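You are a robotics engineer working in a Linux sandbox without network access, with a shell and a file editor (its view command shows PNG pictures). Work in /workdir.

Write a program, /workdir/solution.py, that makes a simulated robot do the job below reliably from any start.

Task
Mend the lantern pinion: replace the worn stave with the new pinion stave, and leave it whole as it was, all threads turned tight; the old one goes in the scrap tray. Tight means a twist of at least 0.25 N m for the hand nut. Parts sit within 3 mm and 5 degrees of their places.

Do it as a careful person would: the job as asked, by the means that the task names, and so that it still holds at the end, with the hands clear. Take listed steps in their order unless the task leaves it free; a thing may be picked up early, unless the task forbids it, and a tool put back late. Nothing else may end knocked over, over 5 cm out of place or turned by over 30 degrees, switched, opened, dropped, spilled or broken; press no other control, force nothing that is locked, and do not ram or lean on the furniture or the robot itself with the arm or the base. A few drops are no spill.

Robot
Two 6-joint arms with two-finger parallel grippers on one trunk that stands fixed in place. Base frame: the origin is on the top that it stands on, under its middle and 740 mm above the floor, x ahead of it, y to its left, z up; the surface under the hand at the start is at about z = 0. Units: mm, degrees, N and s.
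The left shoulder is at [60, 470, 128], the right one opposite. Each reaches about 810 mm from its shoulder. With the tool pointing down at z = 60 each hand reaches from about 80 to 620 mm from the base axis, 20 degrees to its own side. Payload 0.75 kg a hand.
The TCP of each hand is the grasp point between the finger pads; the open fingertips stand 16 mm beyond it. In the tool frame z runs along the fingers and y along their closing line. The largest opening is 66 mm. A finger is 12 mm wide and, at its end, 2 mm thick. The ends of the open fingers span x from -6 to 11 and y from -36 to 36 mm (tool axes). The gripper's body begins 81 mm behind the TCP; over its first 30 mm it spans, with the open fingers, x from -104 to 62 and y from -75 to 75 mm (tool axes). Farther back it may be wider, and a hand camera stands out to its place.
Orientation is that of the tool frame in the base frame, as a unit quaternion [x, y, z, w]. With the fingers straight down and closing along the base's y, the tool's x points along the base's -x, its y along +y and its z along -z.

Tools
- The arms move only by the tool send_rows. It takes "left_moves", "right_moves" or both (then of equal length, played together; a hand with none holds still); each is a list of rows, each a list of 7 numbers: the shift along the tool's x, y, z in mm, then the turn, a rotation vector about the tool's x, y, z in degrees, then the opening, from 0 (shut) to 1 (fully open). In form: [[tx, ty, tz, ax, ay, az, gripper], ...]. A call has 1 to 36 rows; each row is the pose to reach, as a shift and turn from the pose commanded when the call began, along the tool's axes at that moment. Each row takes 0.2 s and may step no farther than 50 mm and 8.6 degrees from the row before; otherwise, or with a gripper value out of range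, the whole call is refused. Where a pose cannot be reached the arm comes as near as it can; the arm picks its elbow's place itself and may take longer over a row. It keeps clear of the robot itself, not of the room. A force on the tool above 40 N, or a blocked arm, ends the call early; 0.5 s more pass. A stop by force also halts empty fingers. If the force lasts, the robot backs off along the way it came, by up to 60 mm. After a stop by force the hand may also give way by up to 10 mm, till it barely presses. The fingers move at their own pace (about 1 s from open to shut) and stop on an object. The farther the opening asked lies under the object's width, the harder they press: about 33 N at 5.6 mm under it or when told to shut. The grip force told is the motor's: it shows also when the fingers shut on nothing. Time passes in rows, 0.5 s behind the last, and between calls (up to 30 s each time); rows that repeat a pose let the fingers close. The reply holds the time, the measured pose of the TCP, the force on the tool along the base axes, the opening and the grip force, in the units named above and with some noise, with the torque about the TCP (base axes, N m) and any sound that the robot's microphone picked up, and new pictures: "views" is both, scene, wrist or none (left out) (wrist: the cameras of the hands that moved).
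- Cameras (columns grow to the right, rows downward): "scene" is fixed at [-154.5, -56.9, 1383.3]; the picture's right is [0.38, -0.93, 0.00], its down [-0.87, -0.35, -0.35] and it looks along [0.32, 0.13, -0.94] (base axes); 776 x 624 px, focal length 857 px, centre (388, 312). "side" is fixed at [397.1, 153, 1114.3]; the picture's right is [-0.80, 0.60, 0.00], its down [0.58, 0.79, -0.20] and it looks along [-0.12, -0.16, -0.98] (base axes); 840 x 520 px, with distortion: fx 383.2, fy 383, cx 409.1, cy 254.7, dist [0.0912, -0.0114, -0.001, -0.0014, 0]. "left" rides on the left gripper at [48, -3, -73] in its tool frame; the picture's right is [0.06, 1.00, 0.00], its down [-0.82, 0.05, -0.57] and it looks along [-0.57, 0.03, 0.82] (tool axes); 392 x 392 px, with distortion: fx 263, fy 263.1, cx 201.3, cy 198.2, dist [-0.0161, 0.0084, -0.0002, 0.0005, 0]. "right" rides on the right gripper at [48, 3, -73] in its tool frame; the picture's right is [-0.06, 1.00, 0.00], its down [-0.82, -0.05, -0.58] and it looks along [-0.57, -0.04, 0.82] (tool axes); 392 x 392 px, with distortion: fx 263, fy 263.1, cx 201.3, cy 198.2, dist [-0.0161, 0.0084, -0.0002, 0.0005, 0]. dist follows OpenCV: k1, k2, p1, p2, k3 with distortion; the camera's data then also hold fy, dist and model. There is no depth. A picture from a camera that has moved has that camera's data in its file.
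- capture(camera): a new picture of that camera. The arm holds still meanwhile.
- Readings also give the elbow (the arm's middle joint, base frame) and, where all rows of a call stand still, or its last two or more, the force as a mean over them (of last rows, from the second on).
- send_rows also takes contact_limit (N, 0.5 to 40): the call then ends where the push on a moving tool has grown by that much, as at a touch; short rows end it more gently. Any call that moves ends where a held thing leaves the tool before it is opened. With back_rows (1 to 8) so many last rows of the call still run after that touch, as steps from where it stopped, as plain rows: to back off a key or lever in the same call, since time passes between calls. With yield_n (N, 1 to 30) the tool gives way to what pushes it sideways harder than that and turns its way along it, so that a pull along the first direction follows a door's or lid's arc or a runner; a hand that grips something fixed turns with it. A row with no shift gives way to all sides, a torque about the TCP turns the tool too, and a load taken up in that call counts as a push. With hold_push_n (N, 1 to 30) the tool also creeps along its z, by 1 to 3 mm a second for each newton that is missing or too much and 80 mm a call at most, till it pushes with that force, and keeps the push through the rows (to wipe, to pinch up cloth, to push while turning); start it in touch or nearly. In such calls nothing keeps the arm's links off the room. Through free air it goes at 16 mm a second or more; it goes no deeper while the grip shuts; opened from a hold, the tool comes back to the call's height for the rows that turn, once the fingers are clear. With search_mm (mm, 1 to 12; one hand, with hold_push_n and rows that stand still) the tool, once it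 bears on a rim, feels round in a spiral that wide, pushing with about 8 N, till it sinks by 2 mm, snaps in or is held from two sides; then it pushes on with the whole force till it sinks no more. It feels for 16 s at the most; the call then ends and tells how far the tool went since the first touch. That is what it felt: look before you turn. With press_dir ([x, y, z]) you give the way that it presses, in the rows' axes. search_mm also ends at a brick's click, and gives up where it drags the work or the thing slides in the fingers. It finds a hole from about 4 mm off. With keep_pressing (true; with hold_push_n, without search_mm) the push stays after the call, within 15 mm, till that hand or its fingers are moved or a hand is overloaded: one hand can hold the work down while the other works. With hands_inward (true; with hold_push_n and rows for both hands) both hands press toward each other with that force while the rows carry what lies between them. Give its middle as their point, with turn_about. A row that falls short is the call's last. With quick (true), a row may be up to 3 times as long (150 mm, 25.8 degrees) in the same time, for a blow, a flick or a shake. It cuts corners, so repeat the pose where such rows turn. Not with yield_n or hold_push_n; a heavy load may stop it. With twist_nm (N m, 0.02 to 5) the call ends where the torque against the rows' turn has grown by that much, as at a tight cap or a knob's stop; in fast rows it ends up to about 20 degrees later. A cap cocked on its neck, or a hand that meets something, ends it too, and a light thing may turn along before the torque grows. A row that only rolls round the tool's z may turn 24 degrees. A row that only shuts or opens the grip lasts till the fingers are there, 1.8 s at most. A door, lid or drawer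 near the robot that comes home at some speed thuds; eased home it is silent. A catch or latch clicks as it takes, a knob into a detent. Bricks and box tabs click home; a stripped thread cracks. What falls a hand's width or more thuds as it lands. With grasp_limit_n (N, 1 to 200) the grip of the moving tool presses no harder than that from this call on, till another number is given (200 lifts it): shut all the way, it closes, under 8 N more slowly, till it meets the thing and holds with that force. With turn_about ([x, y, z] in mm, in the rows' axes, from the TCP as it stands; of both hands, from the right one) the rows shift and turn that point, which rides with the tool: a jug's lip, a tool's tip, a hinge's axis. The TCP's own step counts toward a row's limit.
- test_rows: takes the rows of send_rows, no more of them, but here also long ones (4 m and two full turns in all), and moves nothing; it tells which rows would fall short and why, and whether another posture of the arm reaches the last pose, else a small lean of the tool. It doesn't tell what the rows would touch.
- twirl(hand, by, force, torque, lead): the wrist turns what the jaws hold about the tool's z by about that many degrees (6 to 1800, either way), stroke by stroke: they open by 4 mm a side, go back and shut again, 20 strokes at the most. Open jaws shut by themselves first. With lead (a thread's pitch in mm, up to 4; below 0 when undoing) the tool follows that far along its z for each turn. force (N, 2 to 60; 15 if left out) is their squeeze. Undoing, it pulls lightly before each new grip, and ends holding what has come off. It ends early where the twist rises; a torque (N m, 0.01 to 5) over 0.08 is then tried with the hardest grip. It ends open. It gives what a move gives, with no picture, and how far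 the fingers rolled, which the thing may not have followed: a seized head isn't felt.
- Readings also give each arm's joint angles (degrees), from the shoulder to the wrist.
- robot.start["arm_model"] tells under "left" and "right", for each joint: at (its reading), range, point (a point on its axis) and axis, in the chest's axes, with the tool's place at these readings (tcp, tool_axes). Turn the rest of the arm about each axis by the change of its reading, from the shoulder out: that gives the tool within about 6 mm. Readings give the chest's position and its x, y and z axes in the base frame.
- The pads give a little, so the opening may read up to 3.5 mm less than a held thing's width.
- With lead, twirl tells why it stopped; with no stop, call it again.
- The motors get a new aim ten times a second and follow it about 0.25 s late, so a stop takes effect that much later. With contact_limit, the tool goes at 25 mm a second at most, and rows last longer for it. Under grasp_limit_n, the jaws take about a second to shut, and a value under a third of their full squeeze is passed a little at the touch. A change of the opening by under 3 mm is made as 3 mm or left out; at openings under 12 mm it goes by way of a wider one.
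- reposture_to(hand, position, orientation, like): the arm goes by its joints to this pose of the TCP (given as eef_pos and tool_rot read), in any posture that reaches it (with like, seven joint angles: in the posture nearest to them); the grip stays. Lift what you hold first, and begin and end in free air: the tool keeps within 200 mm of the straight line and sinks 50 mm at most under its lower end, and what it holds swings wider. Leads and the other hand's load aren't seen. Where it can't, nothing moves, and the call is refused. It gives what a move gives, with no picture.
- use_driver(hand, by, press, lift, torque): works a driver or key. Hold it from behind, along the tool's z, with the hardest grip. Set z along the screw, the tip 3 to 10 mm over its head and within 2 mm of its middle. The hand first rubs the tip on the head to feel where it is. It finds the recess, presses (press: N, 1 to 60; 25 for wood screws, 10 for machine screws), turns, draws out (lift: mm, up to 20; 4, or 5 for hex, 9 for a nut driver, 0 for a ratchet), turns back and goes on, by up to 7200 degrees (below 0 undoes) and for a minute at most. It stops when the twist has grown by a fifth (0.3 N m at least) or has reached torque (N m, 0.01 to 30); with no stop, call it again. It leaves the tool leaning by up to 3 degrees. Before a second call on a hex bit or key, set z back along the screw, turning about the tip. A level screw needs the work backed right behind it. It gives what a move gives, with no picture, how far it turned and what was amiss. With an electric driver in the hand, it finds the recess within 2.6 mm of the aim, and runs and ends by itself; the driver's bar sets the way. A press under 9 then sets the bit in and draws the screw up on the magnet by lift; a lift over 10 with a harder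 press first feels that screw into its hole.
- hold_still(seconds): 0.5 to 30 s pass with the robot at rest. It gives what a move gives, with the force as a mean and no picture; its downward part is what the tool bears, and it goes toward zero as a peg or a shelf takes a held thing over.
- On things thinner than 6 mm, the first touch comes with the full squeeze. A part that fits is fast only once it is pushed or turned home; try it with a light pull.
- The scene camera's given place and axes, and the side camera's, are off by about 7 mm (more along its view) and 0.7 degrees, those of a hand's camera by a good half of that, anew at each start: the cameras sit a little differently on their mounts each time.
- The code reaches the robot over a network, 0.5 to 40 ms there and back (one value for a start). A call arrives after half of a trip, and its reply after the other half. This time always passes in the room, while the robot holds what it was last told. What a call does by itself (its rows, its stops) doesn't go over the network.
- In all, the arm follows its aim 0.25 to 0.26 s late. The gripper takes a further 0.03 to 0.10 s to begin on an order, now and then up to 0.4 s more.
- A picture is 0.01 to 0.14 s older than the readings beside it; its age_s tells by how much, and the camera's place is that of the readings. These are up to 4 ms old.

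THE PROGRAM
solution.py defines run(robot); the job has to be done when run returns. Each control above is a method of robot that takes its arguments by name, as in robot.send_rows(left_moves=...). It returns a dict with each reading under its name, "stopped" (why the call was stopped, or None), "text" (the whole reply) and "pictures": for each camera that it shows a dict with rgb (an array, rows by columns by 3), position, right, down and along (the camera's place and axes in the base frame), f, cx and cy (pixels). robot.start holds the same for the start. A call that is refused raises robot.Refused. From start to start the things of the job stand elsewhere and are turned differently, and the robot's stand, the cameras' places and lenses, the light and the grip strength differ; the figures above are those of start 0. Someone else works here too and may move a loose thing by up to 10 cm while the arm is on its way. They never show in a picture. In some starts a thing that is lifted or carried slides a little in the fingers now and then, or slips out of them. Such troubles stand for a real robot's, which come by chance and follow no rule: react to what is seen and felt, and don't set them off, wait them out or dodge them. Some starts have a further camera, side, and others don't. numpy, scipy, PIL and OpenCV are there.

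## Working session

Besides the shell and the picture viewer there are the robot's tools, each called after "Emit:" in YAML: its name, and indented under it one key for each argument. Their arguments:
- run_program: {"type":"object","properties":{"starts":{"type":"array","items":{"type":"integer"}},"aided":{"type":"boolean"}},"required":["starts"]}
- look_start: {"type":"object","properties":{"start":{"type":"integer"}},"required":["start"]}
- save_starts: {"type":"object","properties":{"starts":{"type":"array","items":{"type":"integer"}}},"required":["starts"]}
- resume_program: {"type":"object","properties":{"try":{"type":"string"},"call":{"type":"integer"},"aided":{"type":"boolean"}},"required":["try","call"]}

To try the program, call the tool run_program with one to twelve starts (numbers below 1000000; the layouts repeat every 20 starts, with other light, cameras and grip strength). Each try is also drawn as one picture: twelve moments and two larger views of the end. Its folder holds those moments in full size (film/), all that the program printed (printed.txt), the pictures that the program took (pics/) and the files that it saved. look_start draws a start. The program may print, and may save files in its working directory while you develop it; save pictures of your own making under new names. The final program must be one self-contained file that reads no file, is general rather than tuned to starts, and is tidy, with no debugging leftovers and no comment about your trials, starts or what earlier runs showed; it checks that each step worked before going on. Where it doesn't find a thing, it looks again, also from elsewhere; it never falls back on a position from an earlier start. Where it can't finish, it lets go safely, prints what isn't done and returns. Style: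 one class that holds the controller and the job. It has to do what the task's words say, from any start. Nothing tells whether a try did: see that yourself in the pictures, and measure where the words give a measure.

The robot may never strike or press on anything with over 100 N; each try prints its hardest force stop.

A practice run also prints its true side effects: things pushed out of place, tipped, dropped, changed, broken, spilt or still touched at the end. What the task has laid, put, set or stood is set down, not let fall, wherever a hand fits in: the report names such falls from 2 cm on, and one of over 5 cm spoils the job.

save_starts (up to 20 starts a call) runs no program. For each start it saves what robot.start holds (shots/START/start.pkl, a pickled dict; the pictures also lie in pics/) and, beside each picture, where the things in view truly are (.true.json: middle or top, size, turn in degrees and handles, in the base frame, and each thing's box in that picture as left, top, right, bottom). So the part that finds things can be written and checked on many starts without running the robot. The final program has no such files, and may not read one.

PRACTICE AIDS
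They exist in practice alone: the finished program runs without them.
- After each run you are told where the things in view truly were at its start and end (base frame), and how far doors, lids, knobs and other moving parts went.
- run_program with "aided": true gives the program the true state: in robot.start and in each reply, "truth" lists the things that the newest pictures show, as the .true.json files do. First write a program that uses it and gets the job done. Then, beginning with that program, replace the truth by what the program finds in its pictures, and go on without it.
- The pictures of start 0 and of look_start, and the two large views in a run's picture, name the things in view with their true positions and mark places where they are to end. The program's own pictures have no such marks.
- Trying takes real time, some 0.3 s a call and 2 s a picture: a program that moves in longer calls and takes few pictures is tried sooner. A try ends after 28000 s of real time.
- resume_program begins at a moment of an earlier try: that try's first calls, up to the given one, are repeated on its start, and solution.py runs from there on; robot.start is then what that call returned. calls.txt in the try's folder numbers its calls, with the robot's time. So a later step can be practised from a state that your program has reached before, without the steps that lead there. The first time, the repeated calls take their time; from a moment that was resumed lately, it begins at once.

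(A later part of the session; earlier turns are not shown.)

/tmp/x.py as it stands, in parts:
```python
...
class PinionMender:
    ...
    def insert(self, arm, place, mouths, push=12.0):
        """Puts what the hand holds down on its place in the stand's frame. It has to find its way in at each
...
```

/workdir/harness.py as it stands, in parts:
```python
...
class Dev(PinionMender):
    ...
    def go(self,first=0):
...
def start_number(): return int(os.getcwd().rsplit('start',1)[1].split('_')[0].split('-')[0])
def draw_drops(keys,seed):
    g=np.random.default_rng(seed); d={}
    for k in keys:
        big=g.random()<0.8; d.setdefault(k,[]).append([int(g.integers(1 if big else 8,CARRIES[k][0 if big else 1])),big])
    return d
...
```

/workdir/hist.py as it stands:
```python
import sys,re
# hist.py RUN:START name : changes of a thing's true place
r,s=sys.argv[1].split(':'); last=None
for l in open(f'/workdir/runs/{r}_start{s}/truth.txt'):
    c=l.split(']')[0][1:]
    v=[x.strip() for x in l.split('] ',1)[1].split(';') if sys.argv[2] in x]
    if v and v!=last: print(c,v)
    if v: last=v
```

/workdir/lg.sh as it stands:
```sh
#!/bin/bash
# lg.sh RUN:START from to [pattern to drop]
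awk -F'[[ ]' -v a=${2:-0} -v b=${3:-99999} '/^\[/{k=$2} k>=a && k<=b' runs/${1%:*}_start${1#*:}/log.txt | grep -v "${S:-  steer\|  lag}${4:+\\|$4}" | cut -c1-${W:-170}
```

Emit:
run_program:
  starts: [160,161,162,163,164,165,166,167]
  aided: true

```text
start 160: the program ran to its end; ended at 1271 s after 1011 calls; force stops 0; side effects: none; picture: runs/032_start160/film.png
truly, at the start (base frame, mm): pinion stave middle [300.0, -245.0, 55.0], turned -90.0 degrees; pinion stave middle [290.0, -81.0, 104.0], turned -90.0 degrees; pinion stave middle [326.0, -61.0, 104.0], turned -90.0 degrees; pinion stave middle [326.0, -20.0, 104.0], turned -90.0 degrees; pinion stave middle [290.0, 1.0, 104.0], turned -90.0 degrees; pinion stave middle [254.0, -20.0, 104.0], turned -90.0 degrees; top disc middle [290.0, -40.0, 151.0], turned -90.0 degrees; thick washer middle [290.0, -40.0, 172.0], turned -90.0 degrees; hand nut middle [290.0, -40.0, 185.0], turned -90.0 degrees; thread cap middle [290.0, -40.0, 206.0], turned -90.0 degrees; worn stave middle [254.0, -61.0, 104.0], turned -90.0 degrees; scrap tray top [260.0, 230.0, 16.0], turned -90.0 degrees; scrap tray middle [260.0, 230.0, 28.0], turned -90.0 degrees
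truly, at the end (base frame, mm): pinion stave middle [253.0, -62.0, 104.0], turned -75.0 degrees; pinion stave middle [289.0, -82.0, 104.0], turned -90.0 degrees; pinion stave middle [324.0, -62.0, 104.0], turned -90.0 degrees; pinion stave middle [325.0, -21.0, 104.0], turned -90.0 degrees; pinion stave middle [289.0, 0.0, 104.0], turned -90.0 degrees; pinion stave middle [253.0, -21.0, 104.0], turned -90.0 degrees; top disc middle [289.0, -41.0, 151.0], turned -90.0 degrees; thick washer middle [288.0, -41.0, 172.0], turned -100.0 degrees; hand nut middle [289.0, -41.0, 185.0], turned 144.0 degrees; thread cap middle [289.0, -41.0, 206.0], turned -139.0 degrees; worn stave middle [259.0, 230.0, 25.0], turned 180.0 degrees; scrap tray top [260.0, 230.0, 16.0], turned -90.0 degrees; scrap tray middle [260.0, 230.0, 28.0], turned -90.0 degrees
the thread cap isn't where it was. | The pinion is mended.

start 161: the program ran to its end; ended at 1254 s after 1016 calls; force stops 0; side effects: none; picture: runs/032_start161/film.png
truly, at the start (base frame, mm): pinion stave middle [300.0, -245.0, 55.0], turned -90.0 degrees; pinion stave middle [290.0, -81.0, 104.0], turned -90.0 degrees; pinion stave middle [326.0, -61.0, 104.0], turned -90.0 degrees; pinion stave middle [326.0, -20.0, 104.0], turned -90.0 degrees; pinion stave middle [290.0, 1.0, 104.0], turned -90.0 degrees; pinion stave middle [254.0, -20.0, 104.0], turned -90.0 degrees; top disc middle [290.0, -40.0, 151.0], turned -90.0 degrees; thick washer middle [290.0, -40.0, 172.0], turned -90.0 degrees; hand nut middle [290.0, -40.0, 185.0], turned -90.0 degrees; thread cap middle [290.0, -40.0, 206.0], turned -90.0 degrees; worn stave middle [254.0, -61.0, 104.0], turned -90.0 degrees;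 scrap tray top [260.0, 230.0, 16.0], turned -90.0 degrees; pinion stand middle [290.0, -40.0, 109.0], turned -90.0 degrees; scrap tray middle [260.0, 230.0, 28.0], turned -90.0 degrees; pinion repair board middle [345.0, -40.0, 12.0], turned -90.0 degrees
truly, at the end (base frame, mm): pinion stave middle [254.0, -60.0, 104.0], turned -75.0 degrees; pinion stave middle [290.0, -80.0, 104.0], turned -90.0 degrees; pinion stave middle [325.0, -60.0, 104.0], turned -90.0 degrees; pinion stave middle [325.0, -19.0, 104.0], turned -90.0 degrees; pinion stave middle [289.0, 1.0, 104.0], turned -90.0 degrees; pinion stave middle [254.0, -19.0, 104.0], turned -90.0 degrees; top disc middle [289.0, -39.0, 151.0], turned -90.0 degrees; thick washer middle [290.0, -40.0, 172.0], turned -90.0 degrees; hand nut middle [290.0, -40.0, 185.0], turned 84.0 degrees; thread cap middle [290.0, -40.0, 206.0], turned -89.0 degrees; worn stave middle [261.0, 231.0, 25.0], turned 0.0 degrees; scrap tray top [260.0, 230.0, 16.0], turned -90.0 degrees; scrap tray middle [260.0, 230.0, 28.0], turned -90.0 degrees
The pinion is mended.

start 162: the program ran to its end; ended at 1222 s after 992 calls; force stops 1, the hardest at 40 N; side effects: none; picture: runs/032_start162/film.png
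truly, at the start (base frame, mm): pinion stave middle [300.0, -245.0, 55.0], turned -90.0 degrees; pinion stave middle [290.0, -81.0, 104.0], turned -90.0 degrees; pinion stave middle [326.0, -60.0, 104.0], turned -90.0 degrees; pinion stave middle [326.0, -19.0, 104.0], turned -90.0 degrees; pinion stave middle [290.0, 1.0, 104.0], turned -90.0 degrees; pinion stave middle [255.0, -19.0, 104.0], turned -90.0 degrees; top disc middle [290.0, -40.0, 151.0], turned -90.0 degrees; thick washer middle [290.0, -40.0, 172.0], turned -90.0 degrees; hand nut middle [290.0, -40.0, 185.0], turned -90.0 degrees; thread cap middle [290.0, -40.0, 206.0], turned -90.0 degrees; worn stave middle [255.0, -60.0, 104.0], turned -90.0 degrees; scrap tray top [260.0, 230.0, 16.0], turned -90.0 degrees; pinion stand middle [290.0, -40.0, 109.0], turned -90.0 degrees; scrap tray middle [260.0, 230.0, 28.0], turned -90.0 degrees; pinion repair board middle [345.0, -40.0, 12.0], turned -90.0 degrees
truly, at the end (base frame, mm): pinion stave middle [254.0, -60.0, 104.0], turned -74.0 degrees; pinion stave middle [290.0, -81.0, 104.0], turned -90.0 degrees; pinion stave middle [325.0, -60.0, 104.0], turned -90.0 degrees; pinion stave middle [325.0, -19.0, 104.0], turned -90.0 degrees; pinion stave middle [290.0, 2.0, 104.0], turned -90.0 degrees; pinion stave middle [254.0, -19.0, 104.0], turned -90.0 degrees; top disc middle [290.0, -39.0, 151.0], turned -90.0 degrees; thick washer middle [290.0, -40.0, 172.0], turned -90.0 degrees; hand nut middle [290.0, -40.0, 185.0], turned 84.0 degrees; thread cap middle [290.0, -40.0, 206.0], turned -97.0 degrees; worn stave middle [261.0, 232.0, 25.0], turned 180.0 degrees; scrap tray top [260.0, 230.0, 16.0], turned -90.0 degrees; scrap tray middle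 [260.0, 230.0, 28.0], turned -90.0 degrees
The pinion is mended.

start 163: the program ran to its end; ended at 1228 s after 998 calls; force stops 0; side effects: none; picture: runs/032_start163/film.png
truly, at the start (base frame, mm): pinion stave middle [300.0, -245.0, 55.0], turned -90.0 degrees; pinion stave middle [290.0, -81.0, 104.0], turned -90.0 degrees; pinion stave middle [326.0, -61.0, 104.0], turned -90.0 degrees; pinion stave middle [326.0, -20.0, 104.0], turned -90.0 degrees; pinion stave middle [290.0, 1.0, 104.0], turned -90.0 degrees; pinion stave middle [254.0, -20.0, 104.0], turned -90.0 degrees; top disc middle [290.0, -40.0, 151.0], turned -90.0 degrees; thick washer middle [290.0, -40.0, 172.0], turned -90.0 degrees; hand nut middle [290.0, -40.0, 185.0], turned -90.0 degrees; thread cap middle [290.0, -40.0, 206.0], turned -90.0 degrees; worn stave middle [254.0, -61.0, 104.0], turned -90.0 degrees; scrap tray top [260.0, 230.0, 16.0], turned -90.0 degrees; pinion stand middle [290.0, -40.0, 109.0], turned -90.0 degrees; pinion repair board middle [345.0, -40.0, 12.0], turned -90.0 degrees; scrap tray middle [260.0, 230.0, 28.0], turned -90.0 degrees
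truly, at the end (base frame, mm): pinion stave middle [254.0, -61.0, 104.0], turned -74.0 degrees; pinion stave middle [290.0, -81.0, 104.0], turned -90.0 degrees; pinion stave middle [325.0, -60.0, 104.0], turned -90.0 degrees; pinion stave middle [325.0, -19.0, 104.0], turned -90.0 degrees; pinion stave middle [290.0, 1.0, 104.0], turned -90.0 degrees; pinion stave middle [254.0, -20.0, 104.0], turned -90.0 degrees; top disc middle [289.0, -39.0, 151.0], turned -90.0 degrees; thick washer middle [290.0, -39.0, 172.0], turned -100.0 degrees; hand nut middle [290.0, -40.0, 185.0], turned 148.0 degrees; thread cap middle [290.0, -40.0, 206.0], turned -99.0 degrees; worn stave middle [252.0, 230.0, 24.0], turned 0.0 degrees; scrap tray top [260.0, 230.0, 16.0], turned -90.0 degrees; scrap tray middle [260.0, 230.0, 28.0], turned -90.0 degrees
The pinion is mended.

start 164: the program ran to its end; ended at 1222 s after 991 calls; force stops 0; side effects: none; picture: runs/032_start164/film.png
truly, at the start (base frame, mm): pinion stave middle [300.0, -245.0, 55.0], turned -90.0 degrees; pinion stave middle [290.0, -81.0, 104.0], turned -90.0 degrees; pinion stave middle [326.0, -61.0, 104.0], turned -90.0 degrees; pinion stave middle [326.0, -20.0, 104.0], turned -90.0 degrees; pinion stave middle [290.0, 1.0, 104.0], turned -90.0 degrees; pinion stave middle [254.0, -20.0, 104.0], turned -90.0 degrees; top disc middle [290.0, -40.0, 151.0], turned -90.0 degrees; thick washer middle [290.0, -40.0, 172.0], turned -90.0 degrees; hand nut middle [290.0, -40.0, 185.0], turned -90.0 degrees; thread cap middle [290.0, -40.0, 206.0], turned -90.0 degrees; worn stave middle [254.0, -61.0, 104.0], turned -90.0 degrees; scrap tray top [260.0, 230.0, 16.0], turned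 -90.0 degrees; scrap tray middle [260.0, 230.0, 28.0], turned -90.0 degrees
truly, at the end (base frame, mm): pinion stave middle [255.0, -61.0, 104.0], turned -74.0 degrees; pinion stave middle [290.0, -81.0, 104.0], turned -90.0 degrees; pinion stave middle [326.0, -60.0, 104.0], turned -90.0 degrees; pinion stave middle [325.0, -19.0, 104.0], turned -90.0 degrees; pinion stave middle [290.0, 1.0, 104.0], turned -90.0 degrees; pinion stave middle [254.0, -20.0, 104.0], turned -90.0 degrees; top disc middle [290.0, -40.0, 151.0], turned -90.0 degrees; thick washer middle [290.0, -41.0, 172.0], turned -91.0 degrees; hand nut middle [290.0, -40.0, 185.0], turned 149.0 degrees; thread cap middle [290.0, -40.0, 206.0], turned -140.0 degrees; worn stave middle [260.0, 230.0, 25.0], turned 180.0 degrees; scrap tray top [260.0, 230.0, 16.0], turned -90.0 degrees; scrap tray middle [260.0, 230.0, 28.0], turned -90.0 degrees
The pinion is mended.

start 165: the program ran to its end; ended at 1246 s after 1006 calls; force stops 2, the hardest at 40 N; side effects: none; picture: runs/032_start165/film.png
truly, at the start (base frame, mm): pinion stave middle [300.0, -245.0, 55.0], turned -90.0 degrees; pinion stave middle [290.0, -81.0, 104.0], turned -90.0 degrees; pinion stave middle [326.0, -61.0, 104.0], turned -90.0 degrees; pinion stave middle [326.0, -20.0, 104.0], turned -90.0 degrees; pinion stave middle [290.0, 1.0, 104.0], turned -90.0 degrees; pinion stave middle [254.0, -20.0, 104.0], turned -90.0 degrees; top disc middle [290.0, -40.0, 151.0], turned -90.0 degrees; thick washer middle [290.0, -40.0, 172.0], turned -90.0 degrees; hand nut middle [290.0, -40.0, 185.0], turned -90.0 degrees; thread cap middle [290.0, -40.0, 206.0], turned -90.0 degrees; worn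 stave middle [254.0, -61.0, 104.0], turned -90.0 degrees; scrap tray top [260.0, 230.0, 16.0], turned -90.0 degrees; scrap tray middle [260.0, 230.0, 28.0], turned -90.0 degrees
truly, at the end (base frame, mm): pinion stave middle [255.0, -60.0, 104.0], turned -75.0 degrees; pinion stave middle [290.0, -81.0, 104.0], turned -90.0 degrees; pinion stave middle [325.0, -60.0, 104.0], turned -90.0 degrees; pinion stave middle [325.0, -19.0, 104.0], turned -90.0 degrees; pinion stave middle [290.0, 1.0, 104.0], turned -90.0 degrees; pinion stave middle [254.0, -19.0, 104.0], turned -90.0 degrees; top disc middle [290.0, -39.0, 151.0], turned -90.0 degrees; thick washer middle [290.0, -40.0, 172.0], turned -140.0 degrees; hand nut middle [290.0, -40.0, 185.0], turned 163.0 degrees; thread cap middle [290.0, -40.0, 206.0], turned -98.0 degrees; worn stave middle [259.0, 230.0, 25.0], turned 180.0 degrees; scrap tray top [260.0, 230.0, 16.0], turned -90.0 degrees; scrap tray middle [260.0, 230.0, 28.0], turned -90.0 degrees
the washer has left the fingers. | The pinion is mended.

start 166: the program ran to its end; ended at 1187 s after 995 calls; force stops 0; side effects: none; picture: runs/032_start166/film.png
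truly, at the start (base frame, mm): pinion stave middle [300.0, -245.0, 55.0], turned -90.0 degrees; pinion stave middle [290.0, -81.0, 104.0], turned -90.0 degrees; pinion stave middle [326.0, -61.0, 104.0], turned -90.0 degrees; pinion stave middle [326.0, -20.0, 104.0], turned -90.0 degrees; pinion stave middle [290.0, 1.0, 104.0], turned -90.0 degrees; pinion stave middle [254.0, -20.0, 104.0], turned -90.0 degrees; top disc middle [290.0, -40.0, 151.0], turned -90.0 degrees; thick washer middle [290.0, -40.0, 172.0], turned -90.0 degrees; hand nut middle [290.0, -40.0, 185.0], turned -90.0 degrees; thread cap middle [290.0, -40.0, 206.0], turned -90.0 degrees; worn stave middle [254.0, -61.0, 104.0], turned -90.0 degrees; scrap tray top [260.0, 230.0, 16.0], turned -90.0 degrees; pinion stand middle [290.0, -40.0, 109.0], turned -90.0 degrees; pinion repair board middle [345.0, -40.0, 12.0], turned -90.0 degrees; scrap tray middle [260.0, 230.0, 28.0], turned -90.0 degrees
truly, at the end (base frame, mm): pinion stave middle [254.0, -61.0, 104.0], turned -73.0 degrees; pinion stave middle [290.0, -82.0, 104.0], turned -89.0 degrees; pinion stave middle [325.0, -61.0, 104.0], turned -89.0 degrees; pinion stave middle [325.0, -20.0, 104.0], turned -90.0 degrees; pinion stave middle [289.0, 0.0, 104.0], turned -90.0 degrees; pinion stave middle [254.0, -20.0, 104.0], turned -90.0 degrees; top disc middle [290.0, -41.0, 151.0], turned -90.0 degrees; thick washer middle [290.0, -42.0, 172.0], turned -91.0 degrees; hand nut middle [290.0, -41.0, 185.0], turned 88.0 degrees; thread cap middle [290.0, -41.0, 206.0], turned -90.0 degrees; worn stave middle [261.0, 231.0, 25.0], turned 179.0 degrees; scrap tray top [260.0, 230.0, 16.0], turned -90.0 degrees; scrap tray middle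 [260.0, 230.0, 28.0], turned -90.0 degrees
The pinion is mended.

start 167: the program ran to its end; ended at 1212 s after 982 calls; force stops 0; side effects: none; picture: runs/032_start167/film.png
truly, at the start (base frame, mm): pinion stave middle [300.0, -245.0, 55.0], turned -90.0 degrees; pinion stave middle [290.0, -81.0, 104.0], turned -90.0 degrees; pinion stave middle [326.0, -61.0, 104.0], turned -90.0 degrees; pinion stave middle [326.0, -20.0, 104.0], turned -90.0 degrees; pinion stave middle [290.0, 1.0, 104.0], turned -90.0 degrees; pinion stave middle [254.0, -20.0, 104.0], turned -90.0 degrees; top disc middle [290.0, -40.0, 151.0], turned -90.0 degrees; thick washer middle [290.0, -40.0, 172.0], turned -90.0 degrees; hand nut middle [290.0, -40.0, 185.0], turned -90.0 degrees; thread cap middle [290.0, -40.0, 206.0], turned -90.0 degrees; worn stave middle [254.0, -61.0, 104.0], turned -90.0 degrees; scrap tray top [260.0, 230.0, 16.0], turned -90.0 degrees; pinion stand middle [290.0, -40.0, 109.0], turned -90.0 degrees; scrap tray middle [260.0, 230.0, 28.0], turned -90.0 degrees; pinion repair board middle [345.0, -40.0, 12.0], turned -90.0 degrees
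truly, at the end (base frame, mm): pinion stave middle [254.0, -61.0, 104.0], turned -74.0 degrees; pinion stave middle [290.0, -81.0, 104.0], turned -90.0 degrees; pinion stave middle [325.0, -61.0, 104.0], turned -90.0 degrees; pinion stave middle [325.0, -20.0, 104.0], turned -90.0 degrees; pinion stave middle [290.0, 1.0, 104.0], turned -90.0 degrees; pinion stave middle [254.0, -20.0, 104.0], turned -90.0 degrees; top disc middle [290.0, -40.0, 151.0], turned -90.0 degrees; thick washer middle [290.0, -41.0, 172.0], turned -91.0 degrees; hand nut middle [290.0, -40.0, 185.0], turned 87.0 degrees; thread cap middle [290.0, -40.0, 206.0], turned -94.0 degrees; worn stave middle [261.0, 228.0, 25.0], turned 0.0 degrees; scrap tray top [260.0, 230.0, 16.0], turned -90.0 degrees; scrap tray middle [260.0, 230.0, 28.0], turned -90.0 degrees
The pinion is mended.
```

```bash
cd /workdir; grep -n "TROUBLE\|SAID" runs/032_start16[025]/log.txt | cut -c1-260; python3 hist.py 032:160 "thread cap" | head -40
```

```text
runs/032_start160/log.txt:80:[41 93s] SAID send_rows {'views': 'none'} heard: pop
runs/032_start160/log.txt:1159:[894 1128s] SAID send_rows {'views': 'none', 'twist_nm': 0.12} stopped in row 15 (right hand): the torque grew by the amount asked; the commanded pose is now the measured one
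runs/032_start160/log.txt:1192:[917 1160s] TROUBLE the thread cap isn't where it was
runs/032_start160/log.txt:1312:[999 1247s] SAID send_rows {'views': 'none'} heard: snap
runs/032_start162/log.txt:80:[41 90s] SAID send_rows {'views': 'none'} heard: pop
runs/032_start162/log.txt:1160:[895 1105s] SAID send_rows {'views': 'none', 'twist_nm': 0.12} stopped in row 18 (right hand): the torque grew by the amount asked; the commanded pose is now the measured one
runs/032_start162/log.txt:1267:[979 1198s] SAID send_rows {'views': 'none'} heard: snap | stops so far: 1, the hardest at 40 N | stopped in row 5 (right hand): the force on the tool passed its limit at 40 N (the readings are from after the stop); the commanded
runs/032_start162/log.txt:1270:[980 1200s] SAID send_rows {'views': 'none'} stops so far: 1, the hardest at 40 N
runs/032_start162/log.txt:1271:[981 1201s] SAID send_rows {'views': 'none'} stops so far: 1, the hardest at 40 N
runs/032_start162/log.txt:1273:[982 1203s] SAID send_rows {'views': 'none'} stops so far: 1, the hardest at 40 N
runs/032_start162/log.txt:1275:[983 1204s] SAID send_rows {'views': 'none'} stops so far: 1, the hardest at 40 N
runs/032_start162/log.txt:1277:[984 1204s] SAID send_rows {'views': 'none'} stops so far: 1, the hardest at 40 N
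runs/032_start162/log.txt:1279:[985 1205s] SAID send_rows {'views': 'none'} stops so far: 1, the hardest at 40 N
runs/032_start162/log.txt:1281:[986 1206s] SAID send_rows {'views': 'none'} stops so far: 1, the hardest at 40 N
runs/032_start162/log.txt:1283:[987 1206s] SAID send_rows {'views': 'none'} stops so far: 1, the hardest at 40 N
runs/032_start162/log.txt:1285:[988 1207s] SAID send_rows {'views': 'none'} stops so far: 1, the hardest at 40 N
runs/032_start162/log.txt:1293:[991 1210s] SAID send_rows {'views': 'none'} stops so far: 1, the hardest at 40 N
runs/032_start162/log.txt:1296:[992 1216s] SAID send_rows {'views': 'none'} stops so far: 1, the hardest at 40 N
runs/032_start165/log.txt:82:[43 92s] SAID send_rows {'views': 'none'} heard: pop
runs/032_start165/log.txt:356:[270 375s] SAID send_rows {'views': 'none'} heard: thud | stopped in row 11 (right hand): the held thing left the tool; the commanded pose is now the measured one
runs/032_start165/log.txt:357:[270 383s] TROUBLE the washer has left the fingers
runs/032_start165/log.txt:1180:[905 1127s] SAID send_rows {'views': 'none', 'twist_nm': 0.12} stopped in row 13 (right hand): the torque grew by the amount asked; the commanded pose is now the measured one
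runs/032_start165/log.txt:1290:[992 1221s] SAID send_rows {'views': 'none'} stops so far: 1, the hardest at 40 N | stopped in row 5 (right hand): the force on the tool passed its limit at 40 N (the readings are from after the stop); the commanded pose is now t
runs/032_start165/log.txt:1292:[993 1222s] SAID send_rows {'views': 'none'} stops so far: 1, the hardest at 40 N
runs/032_start165/log.txt:1293:[994 1224s] SAID send_rows {'views': 'none'} heard: snap | stops so far: 2, the hardest at 40 N | stopped in row 5 (right hand): the force on the tool passed its limit at 40 N (the readings are from after the stop); the commanded
runs/032_start165/log.txt:1296:[995 1225s] SAID send_rows {'views': 'none'} stops so far: 2, the hardest at 40 N
runs/032_start165/log.txt:1297:[996 1226s] SAID send_rows {'views': 'none'} stops so far: 2, the hardest at 40 N
runs/032_start165/log.txt:1299:[997 1228s] SAID send_rows {'views': 'none'} stops so far: 2, the hardest at 40 N
runs/032_start165/log.txt:1301:[998 1228s] SAID send_rows {'views': 'none'} stops so far: 2, the hardest at 40 N
runs/032_start165/log.txt:1303:[999 1229s] SAID send_rows {'views': 'none'} stops so far: 2, the hardest at 40 N
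runs/032_start165/log.txt:1305:[1000 1230s] SAID send_rows {'views': 'none'} stops so far: 2, the hardest at 40 N
runs/032_start165/log.txt:1307:[1001 1231s] SAID send_rows {'views': 'none'} stops so far: 2, the hardest at 40 N
runs/032_start165/log.txt:1309:[1002 1232s] SAID send_rows {'views': 'none'} stops so far: 2, the hardest at 40 N
runs/032_start165/log.txt:1317:[1005 1234s] SAID send_rows {'views': 'none'} stops so far: 2, the hardest at 40 N
runs/032_start165/log.txt:1320:[1006 1240s] SAID send_rows {'views': 'none'} stops so far: 2, the hardest at 40 N
2 ['thread cap [290.0, -40.0, 206.0] -90.0 0']
45 ['thread cap [290.0, -41.0, 238.0] -89.0 1']
47 ['thread cap [213.0, -180.0, 54.0] -95.0 1']
69 ['thread cap [214.0, -178.0, 22.0] -95.0 0']
917 ['thread cap [236.0, -263.0, 22.0] -88.0 0']
962 ['thread cap [235.0, -263.0, 48.0] -88.0 1']
964 ['thread cap [236.0, -262.0, 48.0] -88.0 1']
966 ['thread cap [291.0, -40.0, 235.0] -139.0 1']
967 ['thread cap [291.0, -39.0, 235.0] -139.0 1']
974 ['thread cap [289.0, -42.0, 221.0] -139.0 0']
975 ['thread cap [289.0, -42.0, 222.0] -139.0 0']
1008 ['thread cap [289.0, -41.0, 206.0] -139.0 0']
```

```bash
cd /workdir && for d in runs/02[2-9]_* runs/03*; do [ -f $d/log.txt ] || continue; python3 - "$d" <<'E'
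import sys,re
d=sys.argv[1]; L=open(d+'/log.txt').read().split('\n')
out=[]
for k,l in enumerate(L):
    if 'heard: snap' in l or 'heard: pop' in l:
        s=[x for x in L[k:k+3] if 'strain' in x and 'look' not in x][:1]
        p=[x for x in L[max(0,k-4):k] if '] strain' in x][-1:]
        out.append(('snap' if 'snap' in l else 'pop', [re.sub(r'.*strain (\S+) \[.*?\] (\[.*\])',r'\1 \2',x) for x in p+s]))
if any(o[0]=='snap' for o in out): print(d[5:],out[0],out[-1])
E
done; S=zzz ./lg.sh 032:165 975 1006 | cut -c1-170
```

```text
026_start21 ('pop', ['11 [ -4.3  -9.7 -12.6]']) ('snap', ['-22 [10.6 20.8 22.5]', '-27 [ 1.9  0.8 -3.4]'])
026_start25 ('pop', ['11 [ 3.2  3.9 -5.1]']) ('snap', ['-17 [ 6.6 11.5 15.9]', '-22 [10.  19.7 24.2]'])
026_start29 ('pop', ['11 [ -5.8  -6.5 -12. ]', '16 [ -6.6  -8.  -12.8]']) ('snap', ['-27 [ 9.7 16.9 26.7]', '-32 [5.1 8.  4.8]'])
026_start30 ('pop', ['11 [ -3.5  -4.8 -23. ]', '16 [ 1.8  6.7 -1.8]']) ('snap', ['-22 [11.8 17.5 26.5]', '-27 [-0.5 -3.2 -5.2]'])
026_start33 ('pop', ['11 [ -4.5   7.4 -11.3]', '16 [-4.1  4.9 -8.9]']) ('snap', ['-22 [ 13.9 -22.8  24.2]', '-27 [-3.6  7.3 -9.3]'])
026_start34 ('pop', ['11 [-1.8  0.3 -8.2]']) ('snap', [])
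026_start39 ('pop', ['11 [-0.3 -0.2 -6.5]']) ('snap', ['-17 [ 5.7 -9.2 17. ]', '-22 [ 11.  -20.6  22.1]'])
028_start40 ('pop', ['11 [-0.2  1.6 -8.7]', '16 [ 0.1  2.2 -5.8]']) ('snap', ['-22 [ 6.3 13.4 20.1]', '-27 [-3.3 -3.8 -5.7]'])
028_start52 ('pop', ['11 [ 3.5  6.6 -1.2]']) ('snap', [])
028_start55 ('pop', ['11 [-2.6 -4.8 -8.4]']) ('snap', ['-17 [11.  21.6 23. ]', '-22 [12.9 23.7 26. ]'])
028_start57 ('pop', ['11 [ -2.7  -4.5 -10.5]']) ('snap', ['-22 [11.9 24.3 27.9]', '-27 [3.  3.5 3.8]'])
028_start58 ('pop', ['11 [-0.7 -2.9 -9.1]']) ('snap', ['-12 [ 6.9 10.7 15.7]', '-17 [ 6.3 11.9 13.8]'])
028_start68 ('pop', ['11 [ -8.6 -14.8 -23.1]', '16 [ 0.6  2.  -5.5]']) ('snap', ['-22 [ 9.8 16.5 21.9]', '-27 [-0.3 -0.7 -2.1]'])
028_start73 ('pop', ['11 [ -7.4  10.6 -13.1]']) ('snap', ['-27 [  6.5 -13.1  25.5]', '-32 [-1.6  3.4 -7.2]'])
032_start160 ('pop', ['11 [ -1.6  -4.2 -10.7]']) ('snap', ['-12 [11.4 17.7 20.1]', '-17 [11.9 22.7 21.9]'])
032_start161 ('pop', ['11 [-2.1 -4.7 -9.8]']) ('snap', ['-17 [ 9.2 12.1 14.2]', '-22 [14.  25.8 26.4]'])
032_start162 ('pop', ['11 [-1.8 -2.6 -9.5]']) ('snap', ['-22 [13.7 23.6 27.2]', '-27 [-1.5 -2.9 -7.4]'])
032_start163 ('pop', ['11 [ 2.6  3.  -5.3]']) ('snap', ['-12 [ 9.5 12.9 16.2]'])
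032_start164 ('pop', ['11 [ 0.6  1.1 -6. ]']) ('snap', ['-17 [ 5.7 10.4 12.6]', '-22 [ 4.7 10.5 13.6]'])
032_start165 ('pop', ['11 [-0.3 -1.1 -7.8]']) ('snap', ['-27 [2.1 3.7 3.2]', '-32 [3.1 4.1 3. ]'])
032_start166 ('pop', ['11 [ 0.1 -0.6 -6.2]']) ('snap', ['-12 [ 8.1 13.2 16. ]', '-17 [ 9.3 17.3 16.9]'])
032_start167 ('pop', ['11 [  0.2   2.1 -12.3]', '16 [ 0.   0.3 -6.4]']) ('snap', ['-22 [11.1 19.4 27.6]', '-27 [12.2 21.8 30.2]'])
[975 1205s]   steer [ 0.1  0.1 -0.7] [ 0.  -0.3  0.1] [ 8.7 15.6  6.9] [-0.02  0.86 -0.    0.2   0.14 -0.16]
[976 1206s]   steer [-0.1 -0.1  0.1] [-0.1 -0.3  0.1] [ 9.2 15.4  6.4] [-0.02  0.86 -0.12  0.2   0.18 -0.16]
[976 1206s]   steer [-0.1 -0.1 -4.4] [-0.1 -0.3  0.1] [ 9.2 15.4  6.4] [-0.02  0.86 -0.12  0.2   0.18 -0.16]
[977 1206s]   steer [-0.  -0.  -2.3] [-0.1 -0.3  0.1] [ 8.1 15.5  6.6] [-0.01  0.86 -0.11  0.2   0.19 -0.16]
[978 1207s]   steer [-0.2 -0.1 -1.9] [-0.3 -0.2  0.1] [ 9.  14.7  8.2] [-0.01  0.69 -0.01  0.19 -0.   -0.17]
[979 1208s]   steer [-0.2 -0.1 -1.9] [-0.4 -0.1  0. ] [ 8.9 15.2  8.2] [-0.01  0.6  -0.15  0.2   0.07 -0.2 ]
[980 1208s]   steer [-0.2 -0.1 -1.9] [-0.6 -0.   0. ] [ 7.7 15.9  8.8] [-0.02  0.48 -0.23  0.21  0.11 -0.21]
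[981 1209s]   steer [-0.2 -0.2 -1.9] [-0.9  0.2  0. ] [ 8.  14.  10.5] [-0.01  0.2  -0.34  0.22  0.1  -0.21]
[982 1210s]   steer [-0.2 -0.  -1.9] [-1.   0.2  0. ] [ 5.9 12.   9.5] [-0.11 -0.16 -0.3   0.47 -0.04 -0.32]
[983 1211s]   steer [-0.3  0.1 -1.8] [-0.8  0.5 -0. ] [ 7.1 11.2 13.9] [-0.07 -0.49 -0.32  0.35 -0.11 -0.36]
[984 1212s]   steer [-0.4  0.2 -1.9] [-0.6  0.9 -0.1] [4.  5.6 9. ] [ 0.05 -0.76 -0.45  0.05 -0.09 -0.27]
[986 1214s] strain -12 [287.6 -45.1 218.7] [11.4 18.6 15. ]
[988 1217s] strain -17 [287.5 -45.2 218.5] [ 9.7 18.  19.8]
[990 1220s] strain -22 [287.4 -45.4 218.3] [12.5 23.9 26.8]
[992 1221s] SAID send_rows {'views': 'none'} stops so far: 1, the hardest at 40 N | stopped in row 5 (right hand): the force on the tool passed its limit at 40 N (the rea
[992 1222s] strain -27 [287.2 -45.6 218.8] [2.1 3.7 3.2]
[993 1222s] SAID send_rows {'views': 'none'} stops so far: 1, the hardest at 40 N
[994 1224s] SAID send_rows {'views': 'none'} heard: snap | stops so far: 2, the hardest at 40 N | stopped in row 5 (right hand): the force on the tool passed its limit at
[994 1225s] strain -32 [287.1 -46.  216.7] [3.1 4.1 3. ]
[994 1225s] inserted [0.4 1.4 0.8] [3.1 4.1 3. ]
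[995 1225s] SAID send_rows {'views': 'none'} stops so far: 2, the hardest at 40 N
[996 1226s] SAID send_rows {'views': 'none'} stops so far: 2, the hardest at 40 N
[996 1228s]   steer [ 0.   0.  29.9] [0. 0. 0.] [2.9 6.3 3.9] [-0.01  0.    0.03  0.05 -0.11 -0.  ]
[997 1228s] SAID send_rows {'views': 'none'} stops so far: 2, the hardest at 40 N
[997 1228s]   steer [ 0.5  0.7 26.7] [ 0.2 -0.1  0. ] [-4.6 -8.3 -6.7] [-0.01 -0.03  0.39  0.03 -0.2   0.05]
[998 1228s] SAID send_rows {'views': 'none'} stops so far: 2, the hardest at 40 N
[998 1229s]   steer [ 0.2  0.7 20.5] [0.1 0.  0.1] [-5.3 -9.7 -7.2] [-0.03 -0.13  0.33 -0.03 -0.2   0.1 ]
[999 1229s] SAID send_rows {'views': 'none'} stops so far: 2, the hardest at 40 N
[999 1230s]   steer [ 0.3  0.4 15. ] [-0.   0.   0.1] [ -5.2 -10.3  -8.4] [-0.04 -0.2   0.36  0.01 -0.26  0.12]
[1000 1230s] SAID send_rows {'views': 'none'} stops so far: 2, the hardest at 40 N
[1000 1231s]   steer [-0.   0.3  9. ] [-0.2  0.1  0.1] [ -6.  -12.5  -8. ] [-0.06 -0.3   0.33 -0.03 -0.32  0.12]
[1001 1231s] SAID send_rows {'views': 'none'} stops so far: 2, the hardest at 40 N
[1001 1232s]   steer [0.  0.5 2.9] [-0.2  0.1  0.2] [ -5.5 -11.5  -7.9] [-0.11 -0.38  0.24  0.01 -0.2   0.17]
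[1002 1232s] SAID send_rows {'views': 'none'} stops so far: 2, the hardest at 40 N
[1002 1232s]   steer [ 0.5  1.  -0.9] [-0.2  0.1  0.2] [ -6.1 -11.6  -8.1] [-0.1  -0.52  0.68  0.01 -0.42  0.2 ]
[1003 1233s] look left 561 658 moved [0.12 0.05 0.08] strain 0.6
[1004 1234s] look right 122 139 moved [-0.2  -0.1   0.01] strain 1.0
[1004 1234s] part thread cap 118 135 [109.5] [ 0.1 -0.6  0.7] [ 0.1 -0.   0. ] [287.8 -45.1 196.7]
      true [290.0, -40.0, 206.0] yaw -98.0 tilt 0
[1004 1234s] MARK 14 call 1004
[1004 1234s] route left [351. 470. 330.] [0 1] [0.] [40. 40.] 1
[1005 1234s] SAID send_rows {'views': 'none'} stops so far: 2, the hardest at 40 N
[1005 1240s]   lag [-3.1  2.5 -1.8] [-1.02 -0.21  0.48  0.76  0.42 -0.53] [-0.15 -0.75 -0.5  -0.3   0.45  0.3 ]
[1005 1240s] route right [ 351. -470.  330.] [ 0 10  1] [0.  0.1] [22. 40.] 5
[1006 1240s] SAID send_rows {'views': 'none'} stops so far: 2, the hardest at 40 N
[1006 1246s]   lag [-2.  -3.5 -3.7] [-1.51 -0.08  0.74  1.27  0.12 -0.94] [-0.15 -0.75  0.5  -0.1   0.45  0.3 ]
```

```bash
cd /workdir && cat > solution.py <<'E'
import sys; sys.path.insert(0,'/workdir')
from harness import *
W,N,D0,D1,A,U,C=('worn stave','off'),('new stave','on'),('top disc','off'),('top disc','on'),('washer','on'),('hand nut','on'),('thread cap','on')
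PLAN=[(W,C),(N,U),(D1,A),(D0,N),(W,A),(N,C),(D1,U),(D0,W),(N,A),(W,U),(D0,C),(N,D1)]
def run(robot):
    j=Dev(robot); j.most=10; j.drops=draw_drops(PLAN[start_number()%12],start_number()); j.go()
E
```

```text
(no output)
```

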